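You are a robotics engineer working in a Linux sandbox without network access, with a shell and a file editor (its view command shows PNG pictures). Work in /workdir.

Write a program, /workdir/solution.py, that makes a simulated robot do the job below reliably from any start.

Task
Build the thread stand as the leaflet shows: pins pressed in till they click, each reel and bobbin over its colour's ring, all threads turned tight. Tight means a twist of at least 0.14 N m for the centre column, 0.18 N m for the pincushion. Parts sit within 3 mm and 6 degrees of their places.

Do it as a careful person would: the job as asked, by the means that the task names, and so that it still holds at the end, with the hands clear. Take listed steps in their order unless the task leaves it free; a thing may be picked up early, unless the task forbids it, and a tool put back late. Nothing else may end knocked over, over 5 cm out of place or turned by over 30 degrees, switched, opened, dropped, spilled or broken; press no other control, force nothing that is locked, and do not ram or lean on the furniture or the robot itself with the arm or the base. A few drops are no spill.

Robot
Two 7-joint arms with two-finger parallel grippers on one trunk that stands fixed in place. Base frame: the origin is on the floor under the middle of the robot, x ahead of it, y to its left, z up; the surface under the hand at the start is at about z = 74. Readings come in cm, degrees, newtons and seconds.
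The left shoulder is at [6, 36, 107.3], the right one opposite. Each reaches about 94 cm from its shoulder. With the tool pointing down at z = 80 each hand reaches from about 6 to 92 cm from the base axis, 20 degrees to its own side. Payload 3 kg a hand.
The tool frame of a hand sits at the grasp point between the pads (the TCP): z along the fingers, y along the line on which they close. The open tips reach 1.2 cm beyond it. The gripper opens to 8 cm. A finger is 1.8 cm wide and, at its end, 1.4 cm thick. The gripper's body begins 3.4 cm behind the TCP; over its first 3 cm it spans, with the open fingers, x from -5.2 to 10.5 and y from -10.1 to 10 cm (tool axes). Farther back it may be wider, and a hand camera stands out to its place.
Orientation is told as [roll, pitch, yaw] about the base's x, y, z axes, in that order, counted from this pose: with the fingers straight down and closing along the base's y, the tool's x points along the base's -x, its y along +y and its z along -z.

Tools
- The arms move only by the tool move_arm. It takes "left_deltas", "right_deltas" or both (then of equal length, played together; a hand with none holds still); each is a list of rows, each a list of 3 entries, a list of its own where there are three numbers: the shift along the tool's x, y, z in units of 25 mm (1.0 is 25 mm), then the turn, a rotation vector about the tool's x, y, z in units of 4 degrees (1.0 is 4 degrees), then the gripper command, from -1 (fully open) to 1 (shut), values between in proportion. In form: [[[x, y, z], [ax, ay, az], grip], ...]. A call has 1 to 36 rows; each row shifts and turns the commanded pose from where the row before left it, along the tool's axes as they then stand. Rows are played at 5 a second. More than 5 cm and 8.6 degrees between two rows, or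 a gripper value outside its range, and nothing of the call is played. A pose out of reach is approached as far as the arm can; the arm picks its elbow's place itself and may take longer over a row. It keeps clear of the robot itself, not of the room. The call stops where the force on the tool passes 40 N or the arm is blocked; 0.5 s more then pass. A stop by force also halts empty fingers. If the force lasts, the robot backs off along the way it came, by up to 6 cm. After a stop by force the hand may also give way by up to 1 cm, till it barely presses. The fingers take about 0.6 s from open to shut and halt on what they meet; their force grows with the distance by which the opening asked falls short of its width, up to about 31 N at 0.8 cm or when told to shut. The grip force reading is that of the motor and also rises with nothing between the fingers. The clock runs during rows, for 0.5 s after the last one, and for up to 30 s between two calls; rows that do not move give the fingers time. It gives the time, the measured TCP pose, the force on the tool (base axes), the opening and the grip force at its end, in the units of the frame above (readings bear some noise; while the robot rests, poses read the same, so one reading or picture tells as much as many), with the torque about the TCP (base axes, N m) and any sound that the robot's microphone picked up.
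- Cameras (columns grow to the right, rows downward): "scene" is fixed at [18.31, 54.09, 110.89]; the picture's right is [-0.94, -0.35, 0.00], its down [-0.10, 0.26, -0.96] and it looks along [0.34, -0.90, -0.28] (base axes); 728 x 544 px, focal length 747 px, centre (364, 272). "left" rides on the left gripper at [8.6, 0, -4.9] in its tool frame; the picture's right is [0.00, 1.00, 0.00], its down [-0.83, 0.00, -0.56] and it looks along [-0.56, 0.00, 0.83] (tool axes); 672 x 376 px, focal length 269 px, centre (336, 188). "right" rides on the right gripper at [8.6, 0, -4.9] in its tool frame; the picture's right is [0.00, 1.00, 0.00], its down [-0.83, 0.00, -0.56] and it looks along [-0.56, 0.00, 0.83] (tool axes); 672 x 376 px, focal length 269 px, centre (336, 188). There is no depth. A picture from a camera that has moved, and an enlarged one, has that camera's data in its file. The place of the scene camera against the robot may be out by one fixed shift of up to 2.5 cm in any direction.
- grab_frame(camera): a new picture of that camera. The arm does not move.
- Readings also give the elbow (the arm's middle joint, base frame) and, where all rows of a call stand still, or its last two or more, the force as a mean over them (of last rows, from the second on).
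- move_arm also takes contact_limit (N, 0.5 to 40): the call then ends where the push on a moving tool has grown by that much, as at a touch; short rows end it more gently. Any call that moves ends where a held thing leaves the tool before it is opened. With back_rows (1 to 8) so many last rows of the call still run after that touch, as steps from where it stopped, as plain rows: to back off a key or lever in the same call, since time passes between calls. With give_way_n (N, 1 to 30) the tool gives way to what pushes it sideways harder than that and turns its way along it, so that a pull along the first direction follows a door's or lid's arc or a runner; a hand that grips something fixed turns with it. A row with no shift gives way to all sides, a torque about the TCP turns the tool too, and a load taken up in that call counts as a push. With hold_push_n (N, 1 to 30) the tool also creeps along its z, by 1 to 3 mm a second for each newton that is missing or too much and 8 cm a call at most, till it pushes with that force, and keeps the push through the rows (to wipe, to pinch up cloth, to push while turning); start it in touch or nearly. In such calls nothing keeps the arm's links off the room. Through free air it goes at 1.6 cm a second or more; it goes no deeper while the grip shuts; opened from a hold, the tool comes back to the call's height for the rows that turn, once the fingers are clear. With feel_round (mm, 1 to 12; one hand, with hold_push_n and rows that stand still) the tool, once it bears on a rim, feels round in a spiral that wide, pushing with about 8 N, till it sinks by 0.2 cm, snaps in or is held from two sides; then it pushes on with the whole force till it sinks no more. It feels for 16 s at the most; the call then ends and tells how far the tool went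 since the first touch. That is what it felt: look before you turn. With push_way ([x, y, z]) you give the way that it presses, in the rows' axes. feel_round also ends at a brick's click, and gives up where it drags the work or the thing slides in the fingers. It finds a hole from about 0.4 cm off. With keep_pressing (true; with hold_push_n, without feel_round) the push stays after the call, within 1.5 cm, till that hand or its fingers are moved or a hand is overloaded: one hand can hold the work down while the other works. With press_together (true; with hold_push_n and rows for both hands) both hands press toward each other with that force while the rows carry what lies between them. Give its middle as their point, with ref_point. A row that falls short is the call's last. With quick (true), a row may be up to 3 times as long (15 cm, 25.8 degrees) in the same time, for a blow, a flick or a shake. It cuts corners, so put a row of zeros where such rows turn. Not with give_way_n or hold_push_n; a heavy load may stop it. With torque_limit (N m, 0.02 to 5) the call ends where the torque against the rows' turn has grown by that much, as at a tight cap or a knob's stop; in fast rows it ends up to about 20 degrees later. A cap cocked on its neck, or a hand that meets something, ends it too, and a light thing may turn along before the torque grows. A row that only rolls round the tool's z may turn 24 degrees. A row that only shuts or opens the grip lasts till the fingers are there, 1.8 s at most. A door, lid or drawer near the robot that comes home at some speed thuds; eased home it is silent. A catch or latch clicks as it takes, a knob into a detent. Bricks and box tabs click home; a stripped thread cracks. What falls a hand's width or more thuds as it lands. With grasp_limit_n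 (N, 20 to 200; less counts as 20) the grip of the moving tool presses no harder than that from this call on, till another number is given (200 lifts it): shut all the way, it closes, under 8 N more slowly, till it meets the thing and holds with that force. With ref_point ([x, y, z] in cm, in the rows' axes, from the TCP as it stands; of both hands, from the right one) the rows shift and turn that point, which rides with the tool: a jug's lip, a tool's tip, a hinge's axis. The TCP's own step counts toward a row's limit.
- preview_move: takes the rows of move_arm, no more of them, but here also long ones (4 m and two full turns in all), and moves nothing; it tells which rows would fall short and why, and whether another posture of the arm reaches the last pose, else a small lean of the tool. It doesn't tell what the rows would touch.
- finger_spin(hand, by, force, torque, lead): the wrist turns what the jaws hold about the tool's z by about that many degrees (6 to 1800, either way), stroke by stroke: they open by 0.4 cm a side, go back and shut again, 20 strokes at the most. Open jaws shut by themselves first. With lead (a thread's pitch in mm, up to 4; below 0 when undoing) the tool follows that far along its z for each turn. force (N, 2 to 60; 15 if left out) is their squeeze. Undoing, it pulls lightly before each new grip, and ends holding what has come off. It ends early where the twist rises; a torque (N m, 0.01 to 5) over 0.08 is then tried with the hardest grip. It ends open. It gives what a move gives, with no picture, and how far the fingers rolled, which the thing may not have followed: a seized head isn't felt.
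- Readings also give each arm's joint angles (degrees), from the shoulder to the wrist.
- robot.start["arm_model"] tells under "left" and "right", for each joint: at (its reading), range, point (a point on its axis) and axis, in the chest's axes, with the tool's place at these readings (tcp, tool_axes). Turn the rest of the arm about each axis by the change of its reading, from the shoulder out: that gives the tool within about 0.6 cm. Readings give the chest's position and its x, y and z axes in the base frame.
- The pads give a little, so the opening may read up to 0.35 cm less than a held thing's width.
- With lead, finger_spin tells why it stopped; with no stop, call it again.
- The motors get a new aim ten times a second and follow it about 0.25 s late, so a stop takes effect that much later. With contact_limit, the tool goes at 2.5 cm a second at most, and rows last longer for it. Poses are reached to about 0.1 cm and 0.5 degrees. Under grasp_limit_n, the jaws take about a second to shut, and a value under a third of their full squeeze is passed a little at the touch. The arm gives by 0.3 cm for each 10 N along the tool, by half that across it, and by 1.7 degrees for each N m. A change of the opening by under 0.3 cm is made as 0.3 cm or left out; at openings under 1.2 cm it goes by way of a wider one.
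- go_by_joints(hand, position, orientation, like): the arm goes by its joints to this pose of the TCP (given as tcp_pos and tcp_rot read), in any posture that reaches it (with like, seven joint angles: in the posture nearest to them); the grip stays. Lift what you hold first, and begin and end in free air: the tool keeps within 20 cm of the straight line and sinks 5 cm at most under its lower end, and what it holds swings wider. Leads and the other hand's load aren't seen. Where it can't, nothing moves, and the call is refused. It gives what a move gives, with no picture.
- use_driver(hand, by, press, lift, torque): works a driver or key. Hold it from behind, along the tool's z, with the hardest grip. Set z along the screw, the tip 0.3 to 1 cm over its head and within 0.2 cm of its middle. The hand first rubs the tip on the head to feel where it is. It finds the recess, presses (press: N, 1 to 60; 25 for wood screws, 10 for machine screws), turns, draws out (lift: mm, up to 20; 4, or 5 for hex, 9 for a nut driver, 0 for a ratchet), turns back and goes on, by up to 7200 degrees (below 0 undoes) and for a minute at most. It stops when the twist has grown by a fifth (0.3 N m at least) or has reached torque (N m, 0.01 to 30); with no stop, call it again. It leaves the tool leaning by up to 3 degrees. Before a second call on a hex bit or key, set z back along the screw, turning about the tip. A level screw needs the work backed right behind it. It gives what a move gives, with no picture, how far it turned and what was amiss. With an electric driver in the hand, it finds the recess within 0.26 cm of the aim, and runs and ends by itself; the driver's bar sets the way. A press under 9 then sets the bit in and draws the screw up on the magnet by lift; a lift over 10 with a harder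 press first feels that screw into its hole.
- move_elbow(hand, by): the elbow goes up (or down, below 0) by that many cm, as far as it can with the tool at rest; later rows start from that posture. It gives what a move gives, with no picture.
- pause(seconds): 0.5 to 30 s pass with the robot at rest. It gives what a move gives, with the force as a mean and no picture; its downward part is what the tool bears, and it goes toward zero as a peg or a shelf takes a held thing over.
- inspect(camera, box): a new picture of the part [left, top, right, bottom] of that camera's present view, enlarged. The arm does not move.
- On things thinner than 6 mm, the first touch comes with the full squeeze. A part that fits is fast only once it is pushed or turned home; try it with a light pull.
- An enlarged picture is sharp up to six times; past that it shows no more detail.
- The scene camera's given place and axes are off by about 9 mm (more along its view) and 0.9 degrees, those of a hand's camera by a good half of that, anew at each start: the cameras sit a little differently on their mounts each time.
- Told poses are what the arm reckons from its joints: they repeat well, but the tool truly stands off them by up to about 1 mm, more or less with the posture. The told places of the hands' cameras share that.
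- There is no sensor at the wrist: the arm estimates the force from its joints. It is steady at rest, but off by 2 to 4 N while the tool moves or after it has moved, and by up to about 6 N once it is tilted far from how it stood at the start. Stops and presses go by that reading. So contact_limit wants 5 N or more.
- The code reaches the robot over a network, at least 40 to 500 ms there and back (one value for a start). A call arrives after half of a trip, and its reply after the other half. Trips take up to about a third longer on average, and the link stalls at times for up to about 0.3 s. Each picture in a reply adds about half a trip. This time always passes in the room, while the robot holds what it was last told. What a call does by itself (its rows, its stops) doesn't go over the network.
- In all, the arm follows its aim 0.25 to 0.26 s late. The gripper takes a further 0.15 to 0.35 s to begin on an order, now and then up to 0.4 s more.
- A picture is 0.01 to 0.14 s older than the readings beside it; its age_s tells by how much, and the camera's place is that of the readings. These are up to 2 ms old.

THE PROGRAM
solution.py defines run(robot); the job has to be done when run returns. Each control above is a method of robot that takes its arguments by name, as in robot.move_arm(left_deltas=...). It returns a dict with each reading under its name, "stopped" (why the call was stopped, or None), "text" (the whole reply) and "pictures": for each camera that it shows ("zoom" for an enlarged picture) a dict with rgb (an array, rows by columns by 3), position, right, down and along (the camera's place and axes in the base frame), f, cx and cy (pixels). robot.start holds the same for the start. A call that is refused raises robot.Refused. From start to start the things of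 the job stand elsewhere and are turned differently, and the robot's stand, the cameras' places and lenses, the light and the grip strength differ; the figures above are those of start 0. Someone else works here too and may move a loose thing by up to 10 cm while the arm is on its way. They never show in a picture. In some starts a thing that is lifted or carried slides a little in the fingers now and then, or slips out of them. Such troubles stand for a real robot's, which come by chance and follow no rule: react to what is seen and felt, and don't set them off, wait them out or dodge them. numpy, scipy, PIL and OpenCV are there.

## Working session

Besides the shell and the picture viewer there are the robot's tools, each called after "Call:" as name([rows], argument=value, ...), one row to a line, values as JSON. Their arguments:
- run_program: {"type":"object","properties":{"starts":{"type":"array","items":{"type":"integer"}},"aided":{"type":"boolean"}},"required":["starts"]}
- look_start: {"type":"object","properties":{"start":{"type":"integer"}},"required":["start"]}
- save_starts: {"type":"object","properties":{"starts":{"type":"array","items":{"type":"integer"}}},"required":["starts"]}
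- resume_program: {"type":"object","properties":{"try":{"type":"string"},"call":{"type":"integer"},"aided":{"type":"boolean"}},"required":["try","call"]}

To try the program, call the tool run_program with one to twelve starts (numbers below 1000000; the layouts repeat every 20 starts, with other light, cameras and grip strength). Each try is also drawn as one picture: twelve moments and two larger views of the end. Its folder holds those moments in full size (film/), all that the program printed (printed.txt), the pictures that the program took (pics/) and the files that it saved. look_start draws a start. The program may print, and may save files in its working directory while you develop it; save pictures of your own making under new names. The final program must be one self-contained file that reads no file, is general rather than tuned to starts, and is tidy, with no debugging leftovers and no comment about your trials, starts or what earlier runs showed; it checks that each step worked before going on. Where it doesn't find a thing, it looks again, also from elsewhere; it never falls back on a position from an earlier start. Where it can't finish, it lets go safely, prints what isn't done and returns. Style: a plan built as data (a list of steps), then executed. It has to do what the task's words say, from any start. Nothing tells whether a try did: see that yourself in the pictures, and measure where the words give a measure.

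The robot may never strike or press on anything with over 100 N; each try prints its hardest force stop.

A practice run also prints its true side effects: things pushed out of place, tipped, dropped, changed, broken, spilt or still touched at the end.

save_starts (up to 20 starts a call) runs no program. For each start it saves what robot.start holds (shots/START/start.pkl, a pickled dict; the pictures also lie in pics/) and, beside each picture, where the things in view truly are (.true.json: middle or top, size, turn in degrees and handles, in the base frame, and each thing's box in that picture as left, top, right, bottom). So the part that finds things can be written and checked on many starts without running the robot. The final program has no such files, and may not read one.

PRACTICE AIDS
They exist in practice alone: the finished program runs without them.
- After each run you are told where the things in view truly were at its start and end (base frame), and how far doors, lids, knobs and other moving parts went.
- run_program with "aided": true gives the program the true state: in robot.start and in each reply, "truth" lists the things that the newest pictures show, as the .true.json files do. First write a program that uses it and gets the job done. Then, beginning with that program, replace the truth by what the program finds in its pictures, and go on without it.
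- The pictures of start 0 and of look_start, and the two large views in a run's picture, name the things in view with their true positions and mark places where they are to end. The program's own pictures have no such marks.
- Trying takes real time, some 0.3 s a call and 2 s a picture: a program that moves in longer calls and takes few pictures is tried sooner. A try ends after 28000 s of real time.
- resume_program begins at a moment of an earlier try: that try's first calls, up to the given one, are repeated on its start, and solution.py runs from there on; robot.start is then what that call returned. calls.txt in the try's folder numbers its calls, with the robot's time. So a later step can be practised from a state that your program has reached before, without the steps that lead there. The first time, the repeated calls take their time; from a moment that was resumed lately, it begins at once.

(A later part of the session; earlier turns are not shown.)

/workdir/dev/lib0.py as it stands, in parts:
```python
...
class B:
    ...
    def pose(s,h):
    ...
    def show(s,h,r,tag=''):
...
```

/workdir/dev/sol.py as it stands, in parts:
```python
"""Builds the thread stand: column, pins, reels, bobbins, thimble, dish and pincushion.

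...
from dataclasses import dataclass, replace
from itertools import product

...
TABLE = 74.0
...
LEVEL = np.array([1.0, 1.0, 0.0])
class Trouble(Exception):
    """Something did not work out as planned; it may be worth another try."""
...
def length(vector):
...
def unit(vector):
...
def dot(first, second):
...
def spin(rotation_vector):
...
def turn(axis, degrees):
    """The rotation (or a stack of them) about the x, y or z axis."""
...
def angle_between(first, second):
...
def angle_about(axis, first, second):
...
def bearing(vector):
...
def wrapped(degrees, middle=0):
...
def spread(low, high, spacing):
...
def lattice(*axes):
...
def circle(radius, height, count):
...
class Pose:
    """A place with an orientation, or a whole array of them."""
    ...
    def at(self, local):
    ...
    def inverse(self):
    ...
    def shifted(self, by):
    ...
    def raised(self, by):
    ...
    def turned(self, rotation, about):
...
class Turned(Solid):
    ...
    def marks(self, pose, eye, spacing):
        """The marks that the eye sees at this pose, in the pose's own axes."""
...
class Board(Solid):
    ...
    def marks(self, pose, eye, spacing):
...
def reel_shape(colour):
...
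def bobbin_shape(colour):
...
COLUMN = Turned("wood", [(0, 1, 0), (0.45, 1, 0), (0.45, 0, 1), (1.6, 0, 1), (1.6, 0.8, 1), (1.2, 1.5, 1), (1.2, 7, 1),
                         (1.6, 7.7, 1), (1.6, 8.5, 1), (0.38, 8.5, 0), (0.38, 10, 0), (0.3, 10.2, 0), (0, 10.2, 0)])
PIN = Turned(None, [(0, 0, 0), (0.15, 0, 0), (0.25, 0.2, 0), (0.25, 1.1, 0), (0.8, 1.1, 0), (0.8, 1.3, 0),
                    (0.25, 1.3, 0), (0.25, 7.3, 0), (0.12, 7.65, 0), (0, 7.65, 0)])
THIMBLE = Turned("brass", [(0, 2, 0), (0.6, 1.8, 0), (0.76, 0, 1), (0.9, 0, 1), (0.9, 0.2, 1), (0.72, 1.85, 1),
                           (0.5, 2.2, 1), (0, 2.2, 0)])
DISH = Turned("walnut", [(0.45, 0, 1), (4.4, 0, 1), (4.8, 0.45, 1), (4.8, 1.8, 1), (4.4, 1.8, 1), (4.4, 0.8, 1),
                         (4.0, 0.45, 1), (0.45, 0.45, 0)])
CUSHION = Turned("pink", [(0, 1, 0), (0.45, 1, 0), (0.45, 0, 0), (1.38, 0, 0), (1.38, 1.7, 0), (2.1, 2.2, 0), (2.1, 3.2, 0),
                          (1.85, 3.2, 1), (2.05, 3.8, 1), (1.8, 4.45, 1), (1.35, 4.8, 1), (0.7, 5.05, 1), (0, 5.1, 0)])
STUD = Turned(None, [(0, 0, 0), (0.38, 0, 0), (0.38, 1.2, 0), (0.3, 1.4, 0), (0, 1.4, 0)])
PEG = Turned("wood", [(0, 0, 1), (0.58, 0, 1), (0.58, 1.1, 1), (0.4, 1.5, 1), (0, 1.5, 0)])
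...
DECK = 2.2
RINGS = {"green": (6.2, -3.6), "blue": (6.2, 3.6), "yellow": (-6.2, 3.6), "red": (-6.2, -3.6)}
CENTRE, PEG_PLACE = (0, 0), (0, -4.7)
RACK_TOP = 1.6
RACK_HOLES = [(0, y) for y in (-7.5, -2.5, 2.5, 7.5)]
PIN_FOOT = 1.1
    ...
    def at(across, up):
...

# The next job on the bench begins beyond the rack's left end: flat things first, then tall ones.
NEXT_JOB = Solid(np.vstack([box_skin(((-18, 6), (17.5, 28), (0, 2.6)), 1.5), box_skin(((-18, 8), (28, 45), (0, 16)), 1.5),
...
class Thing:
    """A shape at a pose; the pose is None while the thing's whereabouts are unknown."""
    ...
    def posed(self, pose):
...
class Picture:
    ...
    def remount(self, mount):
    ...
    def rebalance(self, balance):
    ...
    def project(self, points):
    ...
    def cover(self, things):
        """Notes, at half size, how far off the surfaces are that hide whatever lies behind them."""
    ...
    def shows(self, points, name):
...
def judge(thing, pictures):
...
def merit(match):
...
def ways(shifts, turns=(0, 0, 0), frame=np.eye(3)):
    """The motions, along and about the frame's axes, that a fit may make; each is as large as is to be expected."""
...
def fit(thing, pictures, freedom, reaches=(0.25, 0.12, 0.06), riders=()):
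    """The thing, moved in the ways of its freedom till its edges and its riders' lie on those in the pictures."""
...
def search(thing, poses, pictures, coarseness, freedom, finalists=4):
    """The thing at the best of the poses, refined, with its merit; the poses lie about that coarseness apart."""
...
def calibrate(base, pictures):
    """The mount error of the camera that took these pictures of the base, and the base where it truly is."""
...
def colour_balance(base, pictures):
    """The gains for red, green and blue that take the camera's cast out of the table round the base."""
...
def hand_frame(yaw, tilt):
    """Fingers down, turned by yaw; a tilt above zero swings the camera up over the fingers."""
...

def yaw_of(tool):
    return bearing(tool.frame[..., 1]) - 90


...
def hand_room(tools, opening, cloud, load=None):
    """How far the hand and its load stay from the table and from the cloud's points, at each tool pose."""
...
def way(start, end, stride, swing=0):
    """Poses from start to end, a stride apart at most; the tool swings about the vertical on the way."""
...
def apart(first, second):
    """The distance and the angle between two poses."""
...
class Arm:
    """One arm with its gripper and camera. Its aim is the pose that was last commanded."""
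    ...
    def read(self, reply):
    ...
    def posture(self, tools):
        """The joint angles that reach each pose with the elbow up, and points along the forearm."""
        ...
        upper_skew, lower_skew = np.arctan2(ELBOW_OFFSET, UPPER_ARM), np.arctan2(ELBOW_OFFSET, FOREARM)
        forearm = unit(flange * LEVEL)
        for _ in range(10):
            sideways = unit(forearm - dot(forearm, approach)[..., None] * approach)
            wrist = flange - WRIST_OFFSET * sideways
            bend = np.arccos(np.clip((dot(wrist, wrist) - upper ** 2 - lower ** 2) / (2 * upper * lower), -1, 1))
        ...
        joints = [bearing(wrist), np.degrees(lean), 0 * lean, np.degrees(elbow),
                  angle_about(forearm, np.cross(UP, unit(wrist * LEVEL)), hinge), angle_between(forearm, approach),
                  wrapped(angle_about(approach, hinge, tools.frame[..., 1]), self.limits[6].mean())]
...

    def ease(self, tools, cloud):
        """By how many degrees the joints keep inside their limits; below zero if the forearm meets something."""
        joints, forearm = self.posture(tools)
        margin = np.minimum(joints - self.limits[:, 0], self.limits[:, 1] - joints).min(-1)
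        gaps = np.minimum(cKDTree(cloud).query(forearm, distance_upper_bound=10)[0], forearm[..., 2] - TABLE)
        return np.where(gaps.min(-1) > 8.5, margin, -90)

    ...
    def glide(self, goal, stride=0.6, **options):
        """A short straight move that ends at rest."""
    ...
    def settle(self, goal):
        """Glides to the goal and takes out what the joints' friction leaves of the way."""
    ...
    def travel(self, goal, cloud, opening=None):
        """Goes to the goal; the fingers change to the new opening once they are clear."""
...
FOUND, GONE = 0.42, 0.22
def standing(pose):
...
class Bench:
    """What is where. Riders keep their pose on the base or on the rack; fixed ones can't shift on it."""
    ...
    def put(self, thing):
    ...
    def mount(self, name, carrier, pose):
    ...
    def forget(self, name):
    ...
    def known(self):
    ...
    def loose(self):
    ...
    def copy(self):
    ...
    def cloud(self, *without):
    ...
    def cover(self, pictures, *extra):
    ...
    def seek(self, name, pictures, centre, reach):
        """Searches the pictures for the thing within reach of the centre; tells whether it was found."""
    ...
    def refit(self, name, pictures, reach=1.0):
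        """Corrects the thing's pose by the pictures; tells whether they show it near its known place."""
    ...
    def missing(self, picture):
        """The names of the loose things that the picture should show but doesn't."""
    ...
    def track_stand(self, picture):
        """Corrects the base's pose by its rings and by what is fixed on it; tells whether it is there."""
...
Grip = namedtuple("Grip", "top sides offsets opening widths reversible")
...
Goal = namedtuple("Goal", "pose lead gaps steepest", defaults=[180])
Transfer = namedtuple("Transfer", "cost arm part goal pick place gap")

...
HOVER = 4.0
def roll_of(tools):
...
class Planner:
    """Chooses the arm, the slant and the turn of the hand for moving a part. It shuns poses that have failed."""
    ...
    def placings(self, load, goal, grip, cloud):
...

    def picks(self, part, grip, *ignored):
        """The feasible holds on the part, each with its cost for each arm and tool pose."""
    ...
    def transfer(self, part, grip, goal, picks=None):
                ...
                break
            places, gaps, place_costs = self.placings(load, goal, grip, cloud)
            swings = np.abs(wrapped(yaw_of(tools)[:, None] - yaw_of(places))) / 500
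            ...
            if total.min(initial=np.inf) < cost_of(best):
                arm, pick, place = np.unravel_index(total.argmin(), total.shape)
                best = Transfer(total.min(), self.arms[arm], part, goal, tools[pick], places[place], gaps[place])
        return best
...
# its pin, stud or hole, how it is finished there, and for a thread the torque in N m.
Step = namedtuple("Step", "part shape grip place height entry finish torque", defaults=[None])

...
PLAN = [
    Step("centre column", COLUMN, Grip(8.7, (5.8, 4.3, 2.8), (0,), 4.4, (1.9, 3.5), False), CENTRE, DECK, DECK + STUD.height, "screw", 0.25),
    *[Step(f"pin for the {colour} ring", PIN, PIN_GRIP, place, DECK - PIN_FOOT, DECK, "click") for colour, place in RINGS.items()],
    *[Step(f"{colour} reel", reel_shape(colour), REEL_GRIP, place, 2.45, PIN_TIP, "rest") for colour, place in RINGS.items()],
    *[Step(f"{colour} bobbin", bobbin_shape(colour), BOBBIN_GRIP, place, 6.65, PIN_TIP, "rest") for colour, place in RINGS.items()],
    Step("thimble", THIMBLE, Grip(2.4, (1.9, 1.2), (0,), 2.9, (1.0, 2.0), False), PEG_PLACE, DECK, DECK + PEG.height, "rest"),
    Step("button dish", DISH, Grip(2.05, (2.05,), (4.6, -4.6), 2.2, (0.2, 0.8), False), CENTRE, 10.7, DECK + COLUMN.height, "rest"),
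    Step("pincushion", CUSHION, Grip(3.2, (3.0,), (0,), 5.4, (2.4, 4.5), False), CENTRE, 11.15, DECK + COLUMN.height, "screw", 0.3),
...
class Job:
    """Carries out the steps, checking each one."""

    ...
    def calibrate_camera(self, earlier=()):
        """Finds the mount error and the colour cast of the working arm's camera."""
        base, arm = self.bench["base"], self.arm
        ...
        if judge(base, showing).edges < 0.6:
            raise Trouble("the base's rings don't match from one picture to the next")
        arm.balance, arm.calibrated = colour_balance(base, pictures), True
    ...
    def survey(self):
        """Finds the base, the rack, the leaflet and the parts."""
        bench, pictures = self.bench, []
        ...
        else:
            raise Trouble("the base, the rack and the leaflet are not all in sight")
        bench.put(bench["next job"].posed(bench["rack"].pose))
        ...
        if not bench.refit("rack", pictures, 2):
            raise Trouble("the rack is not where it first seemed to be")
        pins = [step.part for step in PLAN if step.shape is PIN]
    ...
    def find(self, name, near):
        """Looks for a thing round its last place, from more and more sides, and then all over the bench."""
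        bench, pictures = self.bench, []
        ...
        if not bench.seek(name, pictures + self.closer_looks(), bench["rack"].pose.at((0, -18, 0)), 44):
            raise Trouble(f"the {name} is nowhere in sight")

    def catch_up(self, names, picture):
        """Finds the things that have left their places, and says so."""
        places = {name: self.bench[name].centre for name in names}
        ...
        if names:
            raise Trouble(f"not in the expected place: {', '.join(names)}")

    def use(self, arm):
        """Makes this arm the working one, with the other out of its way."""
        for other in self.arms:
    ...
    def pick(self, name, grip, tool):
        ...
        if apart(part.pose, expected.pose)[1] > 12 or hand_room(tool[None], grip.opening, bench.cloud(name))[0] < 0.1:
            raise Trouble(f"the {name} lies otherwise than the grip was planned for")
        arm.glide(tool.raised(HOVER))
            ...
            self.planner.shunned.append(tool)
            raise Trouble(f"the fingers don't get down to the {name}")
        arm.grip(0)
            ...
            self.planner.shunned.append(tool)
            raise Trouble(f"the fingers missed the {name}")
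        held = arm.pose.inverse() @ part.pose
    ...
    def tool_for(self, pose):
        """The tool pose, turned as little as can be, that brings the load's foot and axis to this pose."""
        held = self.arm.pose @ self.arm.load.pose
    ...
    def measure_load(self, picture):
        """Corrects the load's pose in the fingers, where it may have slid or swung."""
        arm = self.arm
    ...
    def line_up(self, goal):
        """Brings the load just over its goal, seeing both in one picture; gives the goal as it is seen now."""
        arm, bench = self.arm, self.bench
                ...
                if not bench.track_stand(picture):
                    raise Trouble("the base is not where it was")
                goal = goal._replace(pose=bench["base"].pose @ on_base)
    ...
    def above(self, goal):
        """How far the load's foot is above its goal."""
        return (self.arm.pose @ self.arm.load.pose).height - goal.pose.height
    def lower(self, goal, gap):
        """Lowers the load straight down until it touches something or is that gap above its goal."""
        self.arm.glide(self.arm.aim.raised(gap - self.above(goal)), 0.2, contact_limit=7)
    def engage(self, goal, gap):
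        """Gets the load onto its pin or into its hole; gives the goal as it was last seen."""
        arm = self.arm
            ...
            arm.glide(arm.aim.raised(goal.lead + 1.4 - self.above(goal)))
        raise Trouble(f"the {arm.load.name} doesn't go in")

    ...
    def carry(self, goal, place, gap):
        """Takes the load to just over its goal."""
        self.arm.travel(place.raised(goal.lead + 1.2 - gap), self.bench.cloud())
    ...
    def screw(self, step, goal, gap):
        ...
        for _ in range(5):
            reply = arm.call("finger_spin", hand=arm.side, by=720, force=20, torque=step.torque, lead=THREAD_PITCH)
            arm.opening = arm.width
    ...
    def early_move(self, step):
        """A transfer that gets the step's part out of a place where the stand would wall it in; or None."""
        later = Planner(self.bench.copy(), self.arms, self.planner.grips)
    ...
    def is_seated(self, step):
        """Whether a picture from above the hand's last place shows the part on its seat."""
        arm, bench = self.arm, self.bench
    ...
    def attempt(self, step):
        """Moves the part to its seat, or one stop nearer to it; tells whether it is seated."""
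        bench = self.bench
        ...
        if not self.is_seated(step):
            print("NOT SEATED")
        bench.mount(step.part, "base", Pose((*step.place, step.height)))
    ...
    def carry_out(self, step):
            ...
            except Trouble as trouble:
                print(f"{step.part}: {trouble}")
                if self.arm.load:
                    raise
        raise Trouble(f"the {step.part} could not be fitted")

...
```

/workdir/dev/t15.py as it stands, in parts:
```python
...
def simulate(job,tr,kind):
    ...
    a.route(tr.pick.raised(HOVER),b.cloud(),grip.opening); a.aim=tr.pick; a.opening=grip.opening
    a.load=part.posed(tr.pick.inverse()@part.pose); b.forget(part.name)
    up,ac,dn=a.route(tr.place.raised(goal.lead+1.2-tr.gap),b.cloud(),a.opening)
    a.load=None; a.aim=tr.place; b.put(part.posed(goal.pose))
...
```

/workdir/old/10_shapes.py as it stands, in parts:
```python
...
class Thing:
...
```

```bash
cd /workdir && python - <<'E'
s=open('/workdir/src/30_arm.py').read()
s=s.replace('''        forearm = unit(flange * LEVEL)
        for _ in range(10):
            sideways = unit(forearm - dot(forearm, approach)[..., None] * approach)
''','''        forearm = outward = unit(flange * LEVEL)
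        for _ in range(10):
            guide = np.where(upright(tools)[..., None], outward, forearm)
            sideways = unit(guide - dot(guide, approach)[..., None] * approach)
''').replace("hinge), angle_between(forearm, approach),","hinge), angle_about(hinge, forearm, approach),")
s=s.replace('''        joints, forearm = self.posture(tools)
        margin''','''        joints, forearm = self.posture(tools)
        joints[..., 5] += 30 * upright(tools)  # An upright hand passes the straight wrist without a flip.
        margin''')
s=s.replace('''def yaw_of(tool):''','''def upright(tools):
    return tools.axis[..., 2] < -0.9995


def yaw_of(tool):''')
open('/workdir/src/30_arm.py','w').write(s)

s=open('/workdir/src/50_planner.py').read()
s=s.replace('"cost arm part goal pick place gap"','"cost arm part goal pick"').replace("self.arms[arm], part, goal, tools[pick], places[place], gaps[place])","self.arms[arm], part, goal, tools[pick])")
s=s.replace("places, gaps, place_costs = self.placings(","places, _, place_costs = self.placings(").replace("arm, pick, place = np.unravel","arm, pick, _ = np.unravel")
s=s.replace('''    def picks(self''','''    def placing(self, arm, goal):
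        """The best tool pose and gap for putting the arm's load at the goal, or None."""
        places, gaps, costs = self.placings(arm.load.pose, goal, self.grips[arm.load.name], self.bench.cloud())
        costs = costs[self.arms.index(arm)] + np.abs(wrapped(yaw_of(arm.aim) - yaw_of(places))) / 500
        if costs.min(initial=np.inf) < np.inf:
            return places[costs.argmin()], gaps[costs.argmin()]

    def picks(self''')
open('/workdir/src/50_planner.py','w').write(s)

s=open('/workdir/dev/t15.py').read()
s=s.replace("b.forget(part.name)\n","b.forget(part.name); place,gap=job.planner.placing(a,goal)\n").replace('tr.place','place').replace('tr.gap','gap')
open('/workdir/dev/t15.py','w').write(s)
E
cat > src/60_job.py <<'E'
# ---------------------------------------------------------------- the job

# A part, how it is gripped, its seat on the base (place and height), the height at which it meets
# its pin, stud or hole, how it is finished there, and for a thread the torque in N m.
Step = namedtuple("Step", "part shape grip place height entry finish torque", defaults=[None])

COLUMN_GRIP = Grip(8.7, (5.8, 4.3, 2.8), (0,), 4.4, (1.9, 3.5), False)
PIN_GRIP = Grip(6.7, (4.5, 3.0, 6.0), (0,), 1.8, (0.2, 0.8), False)
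REEL_GRIP = Grip(3.8, (3.2, 2.1), (0,), 4.4, (2.6, 3.5), True)
BOBBIN_GRIP = Grip(1.4, (1.2, 0.6), (0,), 3.3, (1.6, 2.4), True)
THIMBLE_GRIP = Grip(2.4, (1.9, 1.2), (0,), 2.9, (1.0, 2.0), False)
DISH_GRIP = Grip(2.05, (2.05,), (4.6, -4.6), 2.2, (0.2, 0.8), False)
CUSHION_GRIP = Grip(3.2, (3.0,), (0,), 5.4, (2.4, 4.5), False)
PIN_TIP, COLUMN_TIP = DECK - PIN_FOOT + PIN.height, DECK + COLUMN.height

PLAN = [
    Step("centre column", COLUMN, COLUMN_GRIP, CENTRE, DECK, DECK + STUD.height, "screw", 0.25),
    *[Step(f"pin for the {colour} ring", PIN, PIN_GRIP, place, DECK - PIN_FOOT, DECK, "click") for colour, place in RINGS.items()],
    *[Step(f"{colour} reel", reel_shape(colour), REEL_GRIP, place, 2.45, PIN_TIP, "rest") for colour, place in RINGS.items()],
    *[Step(f"{colour} bobbin", bobbin_shape(colour), BOBBIN_GRIP, place, 6.65, PIN_TIP, "rest") for colour, place in RINGS.items()],
    Step("thimble", THIMBLE, THIMBLE_GRIP, PEG_PLACE, DECK, DECK + PEG.height, "rest"),
    Step("button dish", DISH, DISH_GRIP, CENTRE, 10.7, COLUMN_TIP, "rest"),
    Step("pincushion", CUSHION, CUSHION_GRIP, CENTRE, 11.15, COLUMN_TIP, "screw", 0.3),
]

# For each way of finishing: the gaps that the part may drop, and the most that the hand may slant.
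FINISHES = {"rest": ((0.1, 0.5, 0.9), 65), "click": ((0,), 12), "screw": ((0,), 0)}
# Looks over the bench before anything is known, as TCP place, yaw and tilt.
FIRST_LOOKS = [((41, -36, 107), 0, 0), ((41, -4, 107), 0, 0), ((48, -22, 107), 0, 15), ((44, -48, 107), 25, -5)]
# Closer looks, as a place on the table seen from the rack, distance, yaw and tilt.
CLOSER_LOOKS = [((x, y), distance, 0, tilt) for x, distance, tilt, sweep in ((-11, 27, 30, (5, -18, -41)), (7, 30, 15, (-41, -18, 5)))
                for y in sweep]
THREAD_PITCH = 1.25
ATTEMPTS = 10


class Job:
    """Carries out the steps, checking each one."""

    def __init__(self, robot):
        self.arms = [Arm(robot, "right"), Arm(robot, "left")]
        self.arm = self.arms[0]
        self.bench = Bench([Thing(step.part, step.shape) for step in PLAN])
        self.grips = {step.part: step.grip for step in PLAN}
        self.planner = Planner(self.bench, self.arms, self.grips)

    # ------------------------------------------------------------ looking

    def look(self, points=None):
        picture = self.arm.picture(points)
        load = self.arm.load
        self.bench.cover([picture], *([load.posed(self.arm.pose @ load.pose)] if load else []))
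        return picture

    def look_at(self, target, distance, yaw, tilt, points=None):
        self.arm.travel(self.planner.viewpoint(self.arm, target, distance, yaw, tilt), self.bench.cloud())
        return self.look(points)

    def closer_looks(self, yaw=0):
        rack = self.bench["rack"].pose
        return [self.look_at(rack.at((*place, 0)), distance, yaw + turned, tilt) for place, distance, turned, tilt in CLOSER_LOOKS]

    def calibrate_camera(self, earlier=()):
        """Finds the mount error and the colour cast of the working arm's camera."""
        base, arm = self.bench["base"], self.arm
        heading = bearing(base.centre - arm.shoulder)
        pictures = [*earlier] + [self.look_at(base.centre, distance, heading + yaw, tilt, base.skin)
                                 for distance, yaw, tilt in ((20, -75, -5), (27, 0, 15), (20, 75, -5))]
        self.bench.cover(pictures)
        showing = [picture for picture in pictures if picture.shows(base.skin, "base").mean() > 0.5]
        arm.mount, base = calibrate(base, showing)
        if judge(base, showing).edges < 0.6:
            raise Trouble("the base's rings don't match from one picture to the next")
        arm.balance = colour_balance(base, pictures)
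        for picture in pictures:
            picture.remount(arm.mount)
            picture.rebalance(arm.balance)
        self.bench.put(base)
        return pictures

    def survey(self):
        """Finds the base, the rack, the leaflet and the parts."""
        bench, pictures = self.bench, []
        for arm in self.arms:
            arm.glide(arm.aim.raised(max(0, 106 - arm.aim.height)), 3)
        self.use(self.arms[0])
        for place, yaw, tilt in FIRST_LOOKS:
            self.arm.travel(Pose(place, hand_frame(yaw, tilt)), bench.cloud(), 0)
            pictures.append(self.look())
            if (len(pictures) > 1 and bench.seek("base", pictures, np.array([58, -22]), 36)
                    and bench.seek("rack", pictures, bench["base"].centre, 40)
                    and bench.seek("leaflet", pictures, bench["rack"].pose.at((25, -22, 0)), 22)):
                break
        else:
            raise Trouble("the base, the rack and the leaflet are not all in sight")
        bench.put(bench["next job"].posed(bench["rack"].pose))
        pictures = self.calibrate_camera(pictures + self.closer_looks())
        bench.refit("leaflet", pictures, 2)
        if not bench.refit("rack", pictures, 2):
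            raise Trouble("the rack is not where it first seemed to be")
        pins = [step.part for step in PLAN if step.shape is PIN]
        for name, hole in zip(pins, RACK_HOLES):
            bench.mount(name, "rack", Pose((*hole, RACK_TOP - PIN_FOOT)))
        for step in sorted(PLAN, key=lambda step: -step.shape.radius):
            if step.part not in pins:
                bench.seek(step.part, pictures, bench["rack"].pose.at((0, -18, 0)), 44)
        self.use(self.arms[1])
        self.calibrate_camera()

    def find(self, name, near):
        """Looks for a thing round its last place, from more and more sides, and then all over the bench."""
        bench, pictures = self.bench, []
        target = np.append(near[:2], TABLE)
        heading = bearing(target - self.arm.shoulder)
        for distance, yaw, tilt in ((28, 0, 25), (28, 60, 10), (28, -60, 10)):
            pictures.append(self.look_at(target, distance, heading + yaw, tilt))
            if bench[name].shape is PIN:
                bench.refit("rack", pictures) or bench.seek("rack", pictures, bench["rack"].centre, 13)
            if len(pictures) > 1 and bench.seek(name, pictures, target, 15):
                return
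        if not bench.seek(name, pictures + self.closer_looks(), bench["rack"].pose.at((0, -18, 0)), 44):
            raise Trouble(f"the {name} is nowhere in sight")

    def catch_up(self, names, picture):
        """Finds the things that have left their places, and says so."""
        places = {name: self.bench[name].centre for name in names}
        for name in names:
            self.bench.forget(name)
        for name, place in places.items():
            if not self.bench.seek(name, [picture], place, 12):
                self.find(name, place)
        if names:
            raise Trouble(f"not in the expected place: {', '.join(names)}")

    def use(self, arm):
        """Makes this arm the working one, with the other out of its way."""
        for other in self.arms:
            if other is not arm and apart(other.pose, other.home)[0] > 5:
                other.travel(other.home, self.bench.cloud())
        self.arm = arm

    # ------------------------------------------------------------ handling

    def pick(self, transfer):
        self.use(transfer.arm)
        arm, bench, name, tool = self.arm, self.bench, transfer.part.name, transfer.pick
        grip = self.grips[name]
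        arm.travel(tool.raised(HOVER), bench.cloud(), grip.opening)
        picture = self.look()
        bench.riders.pop(name, None)
        self.catch_up([name] if not bench.refit(name, [picture]) else bench.missing(picture), picture)
        part = bench[name]
        tool = part.pose @ transfer.part.pose.inverse() @ tool
        if apart(part.pose, transfer.part.pose)[1] > 12 or hand_room(tool[None], grip.opening, bench.cloud(name))[0] < 0.1:
            raise Trouble(f"the {name} lies otherwise than the grip was planned for")
        arm.glide(tool.raised(HOVER))
        arm.glide(tool, contact_limit=10)
        if apart(arm.pose, tool)[0] > 0.4:
            self.planner.shunned.append(tool)
            raise Trouble(f"the fingers don't get down to the {name}")
        arm.grip(0)
        if not grip.widths[0] < arm.width < grip.widths[1]:
            arm.grip(grip.opening)
            self.planner.shunned.append(tool)
            raise Trouble(f"the fingers missed the {name}")
        held = arm.pose.inverse() @ part.pose
        arm.load = part.posed(held.shifted((0, (tool.inverse() @ part.pose).origin[1] - held.origin[1], 0)))
        bench.forget(name)

    def tool_for(self, pose):
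        """The tool pose, turned as little as can be, that brings the load's foot and axis to this pose."""
        held = self.arm.pose @ self.arm.load.pose
        rotation = spin(unit(np.cross(held.axis, pose.axis)) * angle_between(held.axis, pose.axis))
        return self.arm.pose.turned(rotation, held.origin).shifted(pose.origin - held.origin)

    def measure_load(self, picture):
        """Corrects the load's pose in the fingers, where it may have slid or swung."""
        arm = self.arm
        tool, held = arm.pose, arm.load.posed(arm.pose @ arm.load.pose)
        steady = fit(held, [picture], ways((0.2, 0.2, 0.003), (0.05, 0.3, 0.02), tool.frame), (0.3, 0.15, 0.08, 0.05))
        slips = lattice(spread(-0.9, 0.9, 0.3), spread(-0.3, 1.5, 0.3), spread(-20, 20, 4))
        poses = tool @ Pose(np.insert(slips[:, :2], 1, 0, 1), turn("y", slips[:, 2])) @ arm.load.pose
        slid, score = search(held, poses, [picture], 0.3, ways((0.3, 0.2, 0.3), (0.3, 4, 0.3), tool.frame), 2)
        steady_score = merit(judge(steady, [picture]))
        if max(score, steady_score) > GONE:
            arm.load = held.posed(tool.inverse() @ (slid if score > steady_score + 0.03 else steady).pose)

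    def line_up(self, goal):
        """Brings the load just over its goal, seeing both in one picture; gives the goal as it is seen now."""
        arm, bench = self.arm, self.bench
        on_base = bench["base"].pose.inverse() @ goal.pose
        mounted = (np.abs(on_base.origin[:2]) < (9.5, 6.6)).all()
        for _ in range(4):
            mouth = goal.pose.raised(goal.lead)
            picture = self.look(np.vstack([arm.pose.at(arm.load.skin), mouth.at(circle(3, 0, 8))]))
            self.measure_load(picture)
            if mounted:
                if not bench.track_stand(picture):
                    raise Trouble("the base is not where it was")
                goal = goal._replace(pose=bench["base"].pose @ on_base)
            tool = self.tool_for(goal.pose.raised(goal.lead + 0.5))
            shift, angle = length((tool.origin - arm.pose.origin) * LEVEL), apart(tool, arm.pose)[1]
            if shift < 0.35 and angle < 3:
                break
            arm.glide(self.tool_for(goal.pose.raised(goal.lead + 1.2)))
        arm.settle(tool)
        return goal

    def above(self, goal):
        """How far the load's foot is above its goal."""
        return (self.arm.pose @ self.arm.load.pose).height - goal.pose.height

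    def lower(self, goal, gap):
        """Lowers the load straight down until it touches something or is that gap above its goal."""
        self.arm.glide(self.arm.aim.raised(gap - self.above(goal)), 0.2, contact_limit=7)

    def engage(self, goal, gap):
        """Gets the load onto its pin or into its hole; gives the goal as it was last seen."""
        arm = self.arm
        for attempt in range(4):
            goal = self.line_up(goal)
            self.lower(goal, gap)
            if attempt and self.above(goal) > goal.lead - 0.3:
                arm.rest(4, hold_push_n=8, feel_round=4)
            if self.above(goal) < max(goal.lead - 0.3, gap + 0.15):
                return goal
            arm.glide(arm.aim.raised(goal.lead + 1.4 - self.above(goal)))
        raise Trouble(f"the {arm.load.name} doesn't go in")

    def let_go(self):
        arm = self.arm
        load, arm.load = arm.load, None
        self.bench.put(load.posed(arm.pose @ load.pose))
        arm.grip(self.grips[load.name].opening)

    def carry(self, goal, place, gap):
        """Takes the load to just over its goal."""
        self.arm.travel(place.raised(goal.lead + 1.2 - gap), self.bench.cloud())

    def set_down(self, *wished):
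        """Puts the load down on the way, at the goal wished for or else wherever there is room."""
        arm = self.arm
        name = arm.load.name
        for goal in chain(wished, *self.planner.stops(arm.load.posed(arm.pose @ arm.load.pose))):
            if placing := self.planner.placing(arm, goal):
                break
        else:
            raise Trouble(f"there is no place to put the {name} down")
        place, gap = placing
        self.carry(goal, place, gap)
        if standing(goal.pose):
            self.engage(goal, gap - 0.1)
        else:
            arm.glide(place, 0.2, contact_limit=7)
        self.let_go()
        if standing(goal.pose):
            self.bench.put(self.bench[name].posed(goal.pose))

    # ------------------------------------------------------------ finishing

    def rest(self, step, goal, gap):
        for _ in range(2):
            if self.above(goal) > gap + 0.25:
                self.lower(goal, gap)
        self.let_go()

    def click(self, step, goal, gap):
        for force in (20, 26, 32):
            reply = self.arm.rest(8, hold_push_n=min(force, 30))
            if "snap" in reply["text"]:
                break
        self.let_go()

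    def screw(self, step, goal, gap):
        arm = self.arm
        load, arm.load = arm.load, None
        self.bench.put(load.posed(goal.pose))
        for _ in range(5):
            reply = arm.call("finger_spin", hand=arm.side, by=720, force=20, torque=step.torque, lead=THREAD_PITCH)
            arm.opening = arm.width
            if reply["stopped"]:
                break
        arm.grip(step.grip.opening)

    def seat(self, step):
        return Goal(self.bench["base"].pose @ Pose((*step.place, step.height)), step.entry - step.height, *FINISHES[step.finish])

    def early_move(self, step):
        """A transfer that gets the step's part out of a place where the stand would wall it in; or None."""
        later = Planner(self.bench.copy(), self.arms, self.grips)
        for earlier in PLAN[:PLAN.index(step)]:
            later.bench.mount(earlier.part, "base", Pose((*earlier.place, earlier.height)))
        part = self.bench[step.part]
        cost_now, cost_later = (min((pick[0].min() for pick in planner.picks(part, step.grip)), default=np.inf)
                                for planner in (self.planner, later))
        if cost_later > max(cost_now + 1, 3):
            return self.planner.relay(part, step.grip, later.onward(step.grip, self.seat(step)))

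    def is_seated(self, step):
        """Whether a picture from above the hand's last place shows the part on its seat."""
        arm, bench = self.arm, self.bench
        goal = self.seat(step)
        bench.put(bench[step.part].posed(goal.pose))
        arm.glide(arm.aim.raised(3.5), 1)
        picture = self.look(np.vstack([bench[step.part].skin, goal.pose.at(circle(3, 0, 8))]))
        bench.track_stand(picture)
        part = bench[step.part].posed(self.seat(step).pose)
        seen = fit(part, [picture], ways((0.02, 0.02, 0.3)), (0.3, 0.15, 0.06))
        print("seated?", judge(seen, [picture]), seen.centre - part.centre)
        return merit(judge(seen, [picture])) > 0.3 and length(seen.centre - part.centre) < 0.3

    def attempt(self, step):
        """Moves the part to its seat, or one stop nearer to it; tells whether it is seated."""
        bench, goal = self.bench, self.seat(step)
        if not self.arm.load:
            if bench[step.part].pose is None:
                self.find(step.part, self.arm.pose.origin)
            transfer = self.planner.next_move(bench[step.part], goal)
            self.pick(transfer)
            if transfer.goal is not goal:
                self.set_down(transfer.goal)
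                return False
        placing = self.arm.load.name == step.part and self.planner.placing(self.arm, goal)
        if not placing:
            self.set_down()
            return False
        place, gap = placing
        self.carry(goal, place, gap)
        goal = self.engage(goal, gap)
        getattr(self, step.finish)(step, goal, gap)
        if not self.is_seated(step):
            print("NOT SEATED")
        bench.mount(step.part, "base", Pose((*step.place, step.height)))
        if step.finish != "rest":
            bench.fixed.add(step.part)
        return True

    def carry_out(self, step):
        for _ in range(ATTEMPTS):
            try:
                if self.attempt(step):
                    return
            except Trouble as trouble:
                print(f"{step.part}: {trouble}")
        raise Trouble(f"the {step.part} could not be fitted")


def run(robot):
    job = Job(robot)
    job.survey()
    for step in PLAN:
        if job.bench[step.part] in job.bench.loose() and (transfer := job.early_move(step)):
            job.pick(transfer)
            job.set_down(transfer.goal)
    for step in PLAN:
        job.carry_out(step)
    job.arm.travel(job.arm.home, job.bench.cloud())
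E
sed -i 's/^from itertools import product/from itertools import chain, product/' src/10_shapes.py
cat > dev/tail.py <<'E'


# ================= DEV TAIL
import time as _time, pickle as _pickle, traceback as _tb, os as _os, re as _re
from PIL import Image as _Im, ImageDraw as _Dr
np.set_printoptions(precision=2, suppress=True, linewidth=200)
_S = dict(n=0, t=0, t0=_time.time(), job=None, pend=[], pics=0, truth={}, recs=[])
def _f(v, d=2): return '[' + ' '.join(f'{x:.{d}f}' for x in np.ravel(v)) + ']'
def _tilt(t): return np.degrees(np.arctan2(t.frame[2, 0], -t.frame[2, 2]))
def _p(p): return 'None' if p is None else f'{_f(p.origin)} ax{_f(p.axis)}'
def _flush():
    job = _S['job']
    for n, tag, pic, arm, tool in _S['pend']:
        things = [t for t in job.bench.known() if hasattr(t.shape, 'marks')]
        if arm.load: things.append(arm.load.posed(tool @ arm.load.pose))
        k = 1.5
        im = _Im.fromarray(np.clip(pic.raw, 0, 255).astype(np.uint8)).resize(tuple(int(v * k) for v in pic.size), _Im.LANCZOS); d = _Dr.Draw(im)
        for t in things:
            m = t.shape.marks(t.pose, pic.eye, 0.15); W = t.pose.at(m.points)
            px, _ = pic.project(W); ok = pic.shows(W, t.name)
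            for (u, v), w in zip((px[ok] + 0.5) * k, m.weights[ok]): d.point([u, v], fill=(0, 255, 0) if w > 0.9 else (255, 0, 255))
        d.text((3, 3), f'{n} {tag}', fill=(255, 255, 255))
        im.save(f'o{n:03d}.jpg', quality=85)
    _S['pend'] = []
class _Robot:
    def __init__(s, r): s._r = r; s.start = r.start; s.Refused = r.Refused
    def __getattr__(s, name):
        def call(**kw):
            if name not in ('grab_frame', 'inspect'): _flush()
            _S['n'] += 1
            r = getattr(s._r, name)(**kw)
            for t in r.get('truth', []) or []: _S['truth'][t['name']] = t
            if name in ('grab_frame', 'inspect'):
                _S['shot'] = {k: v for k, v in list(r['pictures'].values())[0].items() if k != 'rgb'}
                return r
            side = 'left' if 'left_deltas' in kw or kw.get('hand') == 'left' else 'right' if name != 'pause' else _S['job'].arm.side
            rows = len(kw.get(side + '_deltas', [])); opts = {k: v for k, v in kw.items() if 'deltas' not in k and k != 'hand'}
            extra = [l for l in r['text'].split('\n') if not _re.match(r'(t|left_\w+( angles)?|right_\w+( angles)?|chest \w+):', l) and 'picture' not in l and l.strip()]
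            print(f"  {_S['n']:3d} t{r.get('t', 0):.0f} {side[0]} {name[:6]}{rows or ''} {opts or ''} {_f(r[side + '_tcp_pos'])} {_f(r[side + '_tcp_rot'], 1)} F{_f(r[side + '_ft_force'], 0)} w{r[side + '_grip_width']:.2f} J{_f(r[side + '_joint angles'], 0)} {' | '.join(extra)[:400]}")
            return r
        return call
def _wrap(cls, name, show=None):
    old = getattr(cls, name)
    def new(self, *a, **k):
        t0 = _time.time(); r = old(self, *a, **k)
        print(f'   {name}', show(self, r, *a) if show else '', f'({_time.time() - t0:.0f}s)' if _time.time() - t0 > 3 else '')
        return r
    setattr(cls, name, new)
_init = Job.__init__
def _i(self, robot): _init(self, robot); _S['job'] = self
Job.__init__ = _i
_look = Job.look
def _l(self, points=None):
    pic = _look(self, points); import sys
    tag = sys._getframe(1).f_code.co_name + '/' + sys._getframe(2).f_code.co_name
    _S['pend'].append((_S['n'], tag, pic, self.arm, self.arm.pose)); print(f"  {_S['n']:3d} picture {tag}")
    dump = lambda p: None if p is None else (np.array(p.origin), np.array(p.frame))
    a = self.arm; b = self.bench
    _S['recs'].append(dict(n=_S['n'], tag=tag, shot=_S['shot'], side=a.side, mount=a.mount, balance=a.balance, tool=dump(a.pose), width=a.width,
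        load=a.load and (a.load.name, dump(a.load.pose)), things={n: dump(t.pose) for n, t in b.things.items()},
        riders={n: (c, dump(p)) for n, (c, p) in b.riders.items()}, fixed=set(b.fixed), truth=dict(_S['truth'])))
    return pic
Job.look = _l
_wrap(Bench, 'seek', lambda s, r, n, *a: f'{n} {r} {_p(s[n].pose)}' + (f' {_f(judge(s[n], a[0]))}' if r else ''))
_wrap(Bench, 'refit', lambda s, r, n, *a: f'{n} {r} {_p(s[n].pose)} {_f(judge(s[n], a[0]))}')
_wrap(Bench, 'track_stand', lambda s, r, p: f"{r} {_f(s['base'].pose.origin)} {bearing(s['base'].pose.frame[:, 0]):.1f} " + ' '.join(_f(np.array(judge(s[n], [p]))[[0, 2]]) for n in ('base', *sorted(s.fixed))))
_wrap(Job, 'calibrate_camera', lambda s, r, *a: f"{s.arm.side} {_f(s.arm.mount)} {_f(s.arm.balance)} base {_f(s.bench['base'].pose.origin)} {bearing(s.bench['base'].pose.frame[:, 0]):.1f}")
_wrap(Job, 'measure_load', lambda s, r, p: f'{_p(s.arm.load.pose)} {_f(judge(s.arm.load.posed(s.arm.pose @ s.arm.load.pose), [p]))}')
_wrap(Job, 'pick', lambda s, r, t: f'{t.part.name} held {_p(s.arm.load.pose)}')
_wrap(Job, 'lower', lambda s, r, g, gap: f'above {s.above(g):.2f} lead {g.lead:.2f} gap {gap:.2f}')
_wrap(Planner, 'next_move', lambda s, t, p, g: f"{t.part.name} {t.arm.side} cost {t.cost:.1f} yaw {wrapped(yaw_of(t.pick)):.0f} tilt {_tilt(t.pick):.0f} roll {roll_of(t.pick):.0f} {'direct' if t.goal is g else 'RELAY ' + _p(t.goal.pose)}")
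_co = Job.carry_out
def _c(self, step):
    print(f"=== {step.part} call {_S['n']} wall {_time.time() - _S['t0']:.0f}")
    return _co(self, step)
Job.carry_out = _c
_run = run
def run(robot):
    try: _run(_Robot(robot))
    except Exception: print(_tb.format_exc())
    _flush(); _pickle.dump(_S['recs'], open('recs.pkl', 'wb'))
    print(f"=== END calls {_S['n']} wall {_time.time() - _S['t0']:.0f}")
E
cat > build.sh <<'E'
#!/bin/bash
# ./build.sh [dev|final]
cd /workdir; cat src/[0-9]*.py > dev/sol.py
[ "$1" = dev ] && cat dev/sol.py dev/tail.py > solution.py
[ "$1" = final ] && cp dev/sol.py solution.py
python -c "import ast;ast.parse(open('dev/sol.py').read())"
E
./build.sh dev; cd dev;  OMP_NUM_THREADS=1 python t15.py 30
```

```text
30  cco:R45/-45c3.9 tth:R0/0c1.9 tth:32/32g0.9c10.0 48
```

Call:
run_program(starts=[21], aided=true)

```text
start 21: the program ran to its end; ended at 803 s after 241 calls; force stops 0; side effects: rs green bobbin is still touched; picture: runs/014_start21/film.png
truly, at the start (base frame, cm): stand base middle [66.1, -25.9, 75.8], turned 31.0 degrees; red reel middle [82.9, 1.7, 76.1], turned -90.0 degrees; red bobbin middle [56.0, -44.9, 74.6], turned -18.0 degrees; yellow reel middle [54.8, 1.4, 76.1], turned 85.0 degrees; yellow bobbin middle [50.9, -11.5, 74.6], turned -3.0 degrees; blue reel middle [47.2, -6.0, 76.1], turned 7.0 degrees; blue bobbin middle [59.7, -10.9, 74.6], turned 132.0 degrees; green reel middle [69.2, 0.9, 76.1], turned -146.0 degrees; green bobbin middle [50.0, -34.7, 74.6], turned -175.0 degrees; thimble middle [59.4, -54.4, 75.1], turned 23.0 degrees; button dish middle [65.5, -44.5, 74.9], turned 90.0 degrees; reel pin middle [64.5, 3.5, 78.4], turned 90.0 degrees; reel pin middle [64.5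, -1.5, 78.4], turned 90.0 degrees; reel pin middle [64.5, -6.5, 78.4], turned 90.0 degrees; reel pin middle [64.5, -11.5, 78.4], turned 90.0 degrees; centre column middle [47.7, -47.3, 75.6], turned 57.0 degrees
truly, at the end (base frame, cm): stand base middle [66.1, -25.9, 75.8], turned 31.0 degrees; red reel middle [62.6, -32.2, 78.6], turned 22.0 degrees; red bobbin middle [56.0, -44.9, 74.6], turned -18.0 degrees; yellow reel middle [58.9, -25.9, 78.6], turned 85.0 degrees; yellow bobbin middle [50.9, -11.5, 74.6], turned -3.0 degrees; blue reel middle [69.5, -19.7, 78.6], turned 6.0 degrees; blue bobbin middle [59.7, -10.9, 74.6], turned 132.0 degrees; green reel middle [73.2, -25.8, 78.6], turned -144.0 degrees; green bobbin middle [50.0, -34.7, 74.6], turned 160.0 degrees; thimble middle [59.4, -54.4, 75.1], turned 23.0 degrees; button dish middle [65.5, -44.5, 74.9], turned 90.0 degrees; reel pin middle [62.6, -32.1, 79.0], turned 91.0 degrees; reel pin middle [58.9, -25.9, 79.0], turned 99.0 degrees; reel pin middle [69.5, -19.6, 79.0], turned 123.0 degrees; reel pin middle [73.3, -25.8, 79.0], turned 82.0 degrees; centre column middle [66.1, -25.9, 81.3], turned -92.0 degrees
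float64(0.9131243892399404), colour=np.float64(1.0000000281153985), shown=np.float64(0.9157894736842104)) [ 0.08 -0.08 -0.02]
=== green bobbin call 236 wall 628
   next_move green bobbin right cost 3.5 yaw 30 tilt 22 roll 0 direct 
  237 t795 r move_a28  [50.09 -34.71 79.55] [-0.2 22.5 30.1] F[0 0 1] w3.28 J[-0 22 5 133 -16 46 -13] left_mean force: [-0.15, -1.61, -1.11] | right_mean force: [0.53, 0.0, 0.63] | right joints allow a turn about the tool's z of: [180.0, -220.0]
  238 picture pick/new
   refit green bobbin True [49.94 -34.57 75.18] ax[0.00 -0.00 -1.00] [0.86 0.93 1.00] 
  239 t798 r move_a9  [50.01 -34.66 79.54] [-0.2 22.5 20.7] F[1 -0 -1] w3.28 J[-1 23 4 132 -12 47 -8] left_mean force: [-0.22, -1.66, -1.18] | right_mean force: [0.75, -0.26, -1.03] | right joints allow a turn about the tool's z of: [170.0, -230.0]
  240 t801 r move_a9 {'contact_limit': 10} [49.95 -34.68 75.51] [-0.3 22.5 20.8] F[1 1 1] w3.28 J[-0 29 4 131 -13 43 -7] left_mean force: [0.37, -1.44, -1.05] | right_mean force: [0.49, 0.92, 1.02] | right joints allow a turn about the tool's z of: [170.0, -230.0]
  241 t803 r move_a3  [49.95 -34.68 75.51] [-0.3 22.5 20.3] F[0 1 1] w2.00 J[-1 29 4 131 -13 43 -6] left_mean force: [0.38, -1.42, -1.06] | right_mean force: [0.4, 0.81, 1.14] | right joints allow a turn about the tool's z of: [170.0, -230.0]
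   pick green bobbin held [-0.15 0.00 0.29] ax[-0.38 0.00 0.92] (7s)
green bobbin: there is no place to put the green bobbin down
green bobbin: there is no place to put the green bobbin down
green bobbin: there is no place to put the green bobbin down
green bobbin: there is no place to put the green bobbin down
green bobbin: there is no place to put the green bobbin down
green bobbin: there is no place to put the green bobbin down
green bobbin: there is no place to put the green bobbin down
green bobbin: there is no place to put the green bobbin down
green bobbin: there is no place to put the green bobbin down
green bobbin: there is no place to put the green bobbin down
Traceback (most recent call last):
  File "solution.py", line 1622, in run
    try: _run(_Robot(robot))
         ~~~~^^^^^^^^^^^^^^^
  File "solution.py", line 1542, in run
    job.carry_out(step)
    ~~~~~~~~~~~~~^^^^^^
  File "solution.py", line 1618, in _c
    return _co(self, step)
  File "solution.py", line 1531, in carry_out
    raise Trouble(f"the {step.part} could not be fitted")
<run_path>.Trouble: the green bobbin could not be fitted

=== END calls 241 wall 652
```

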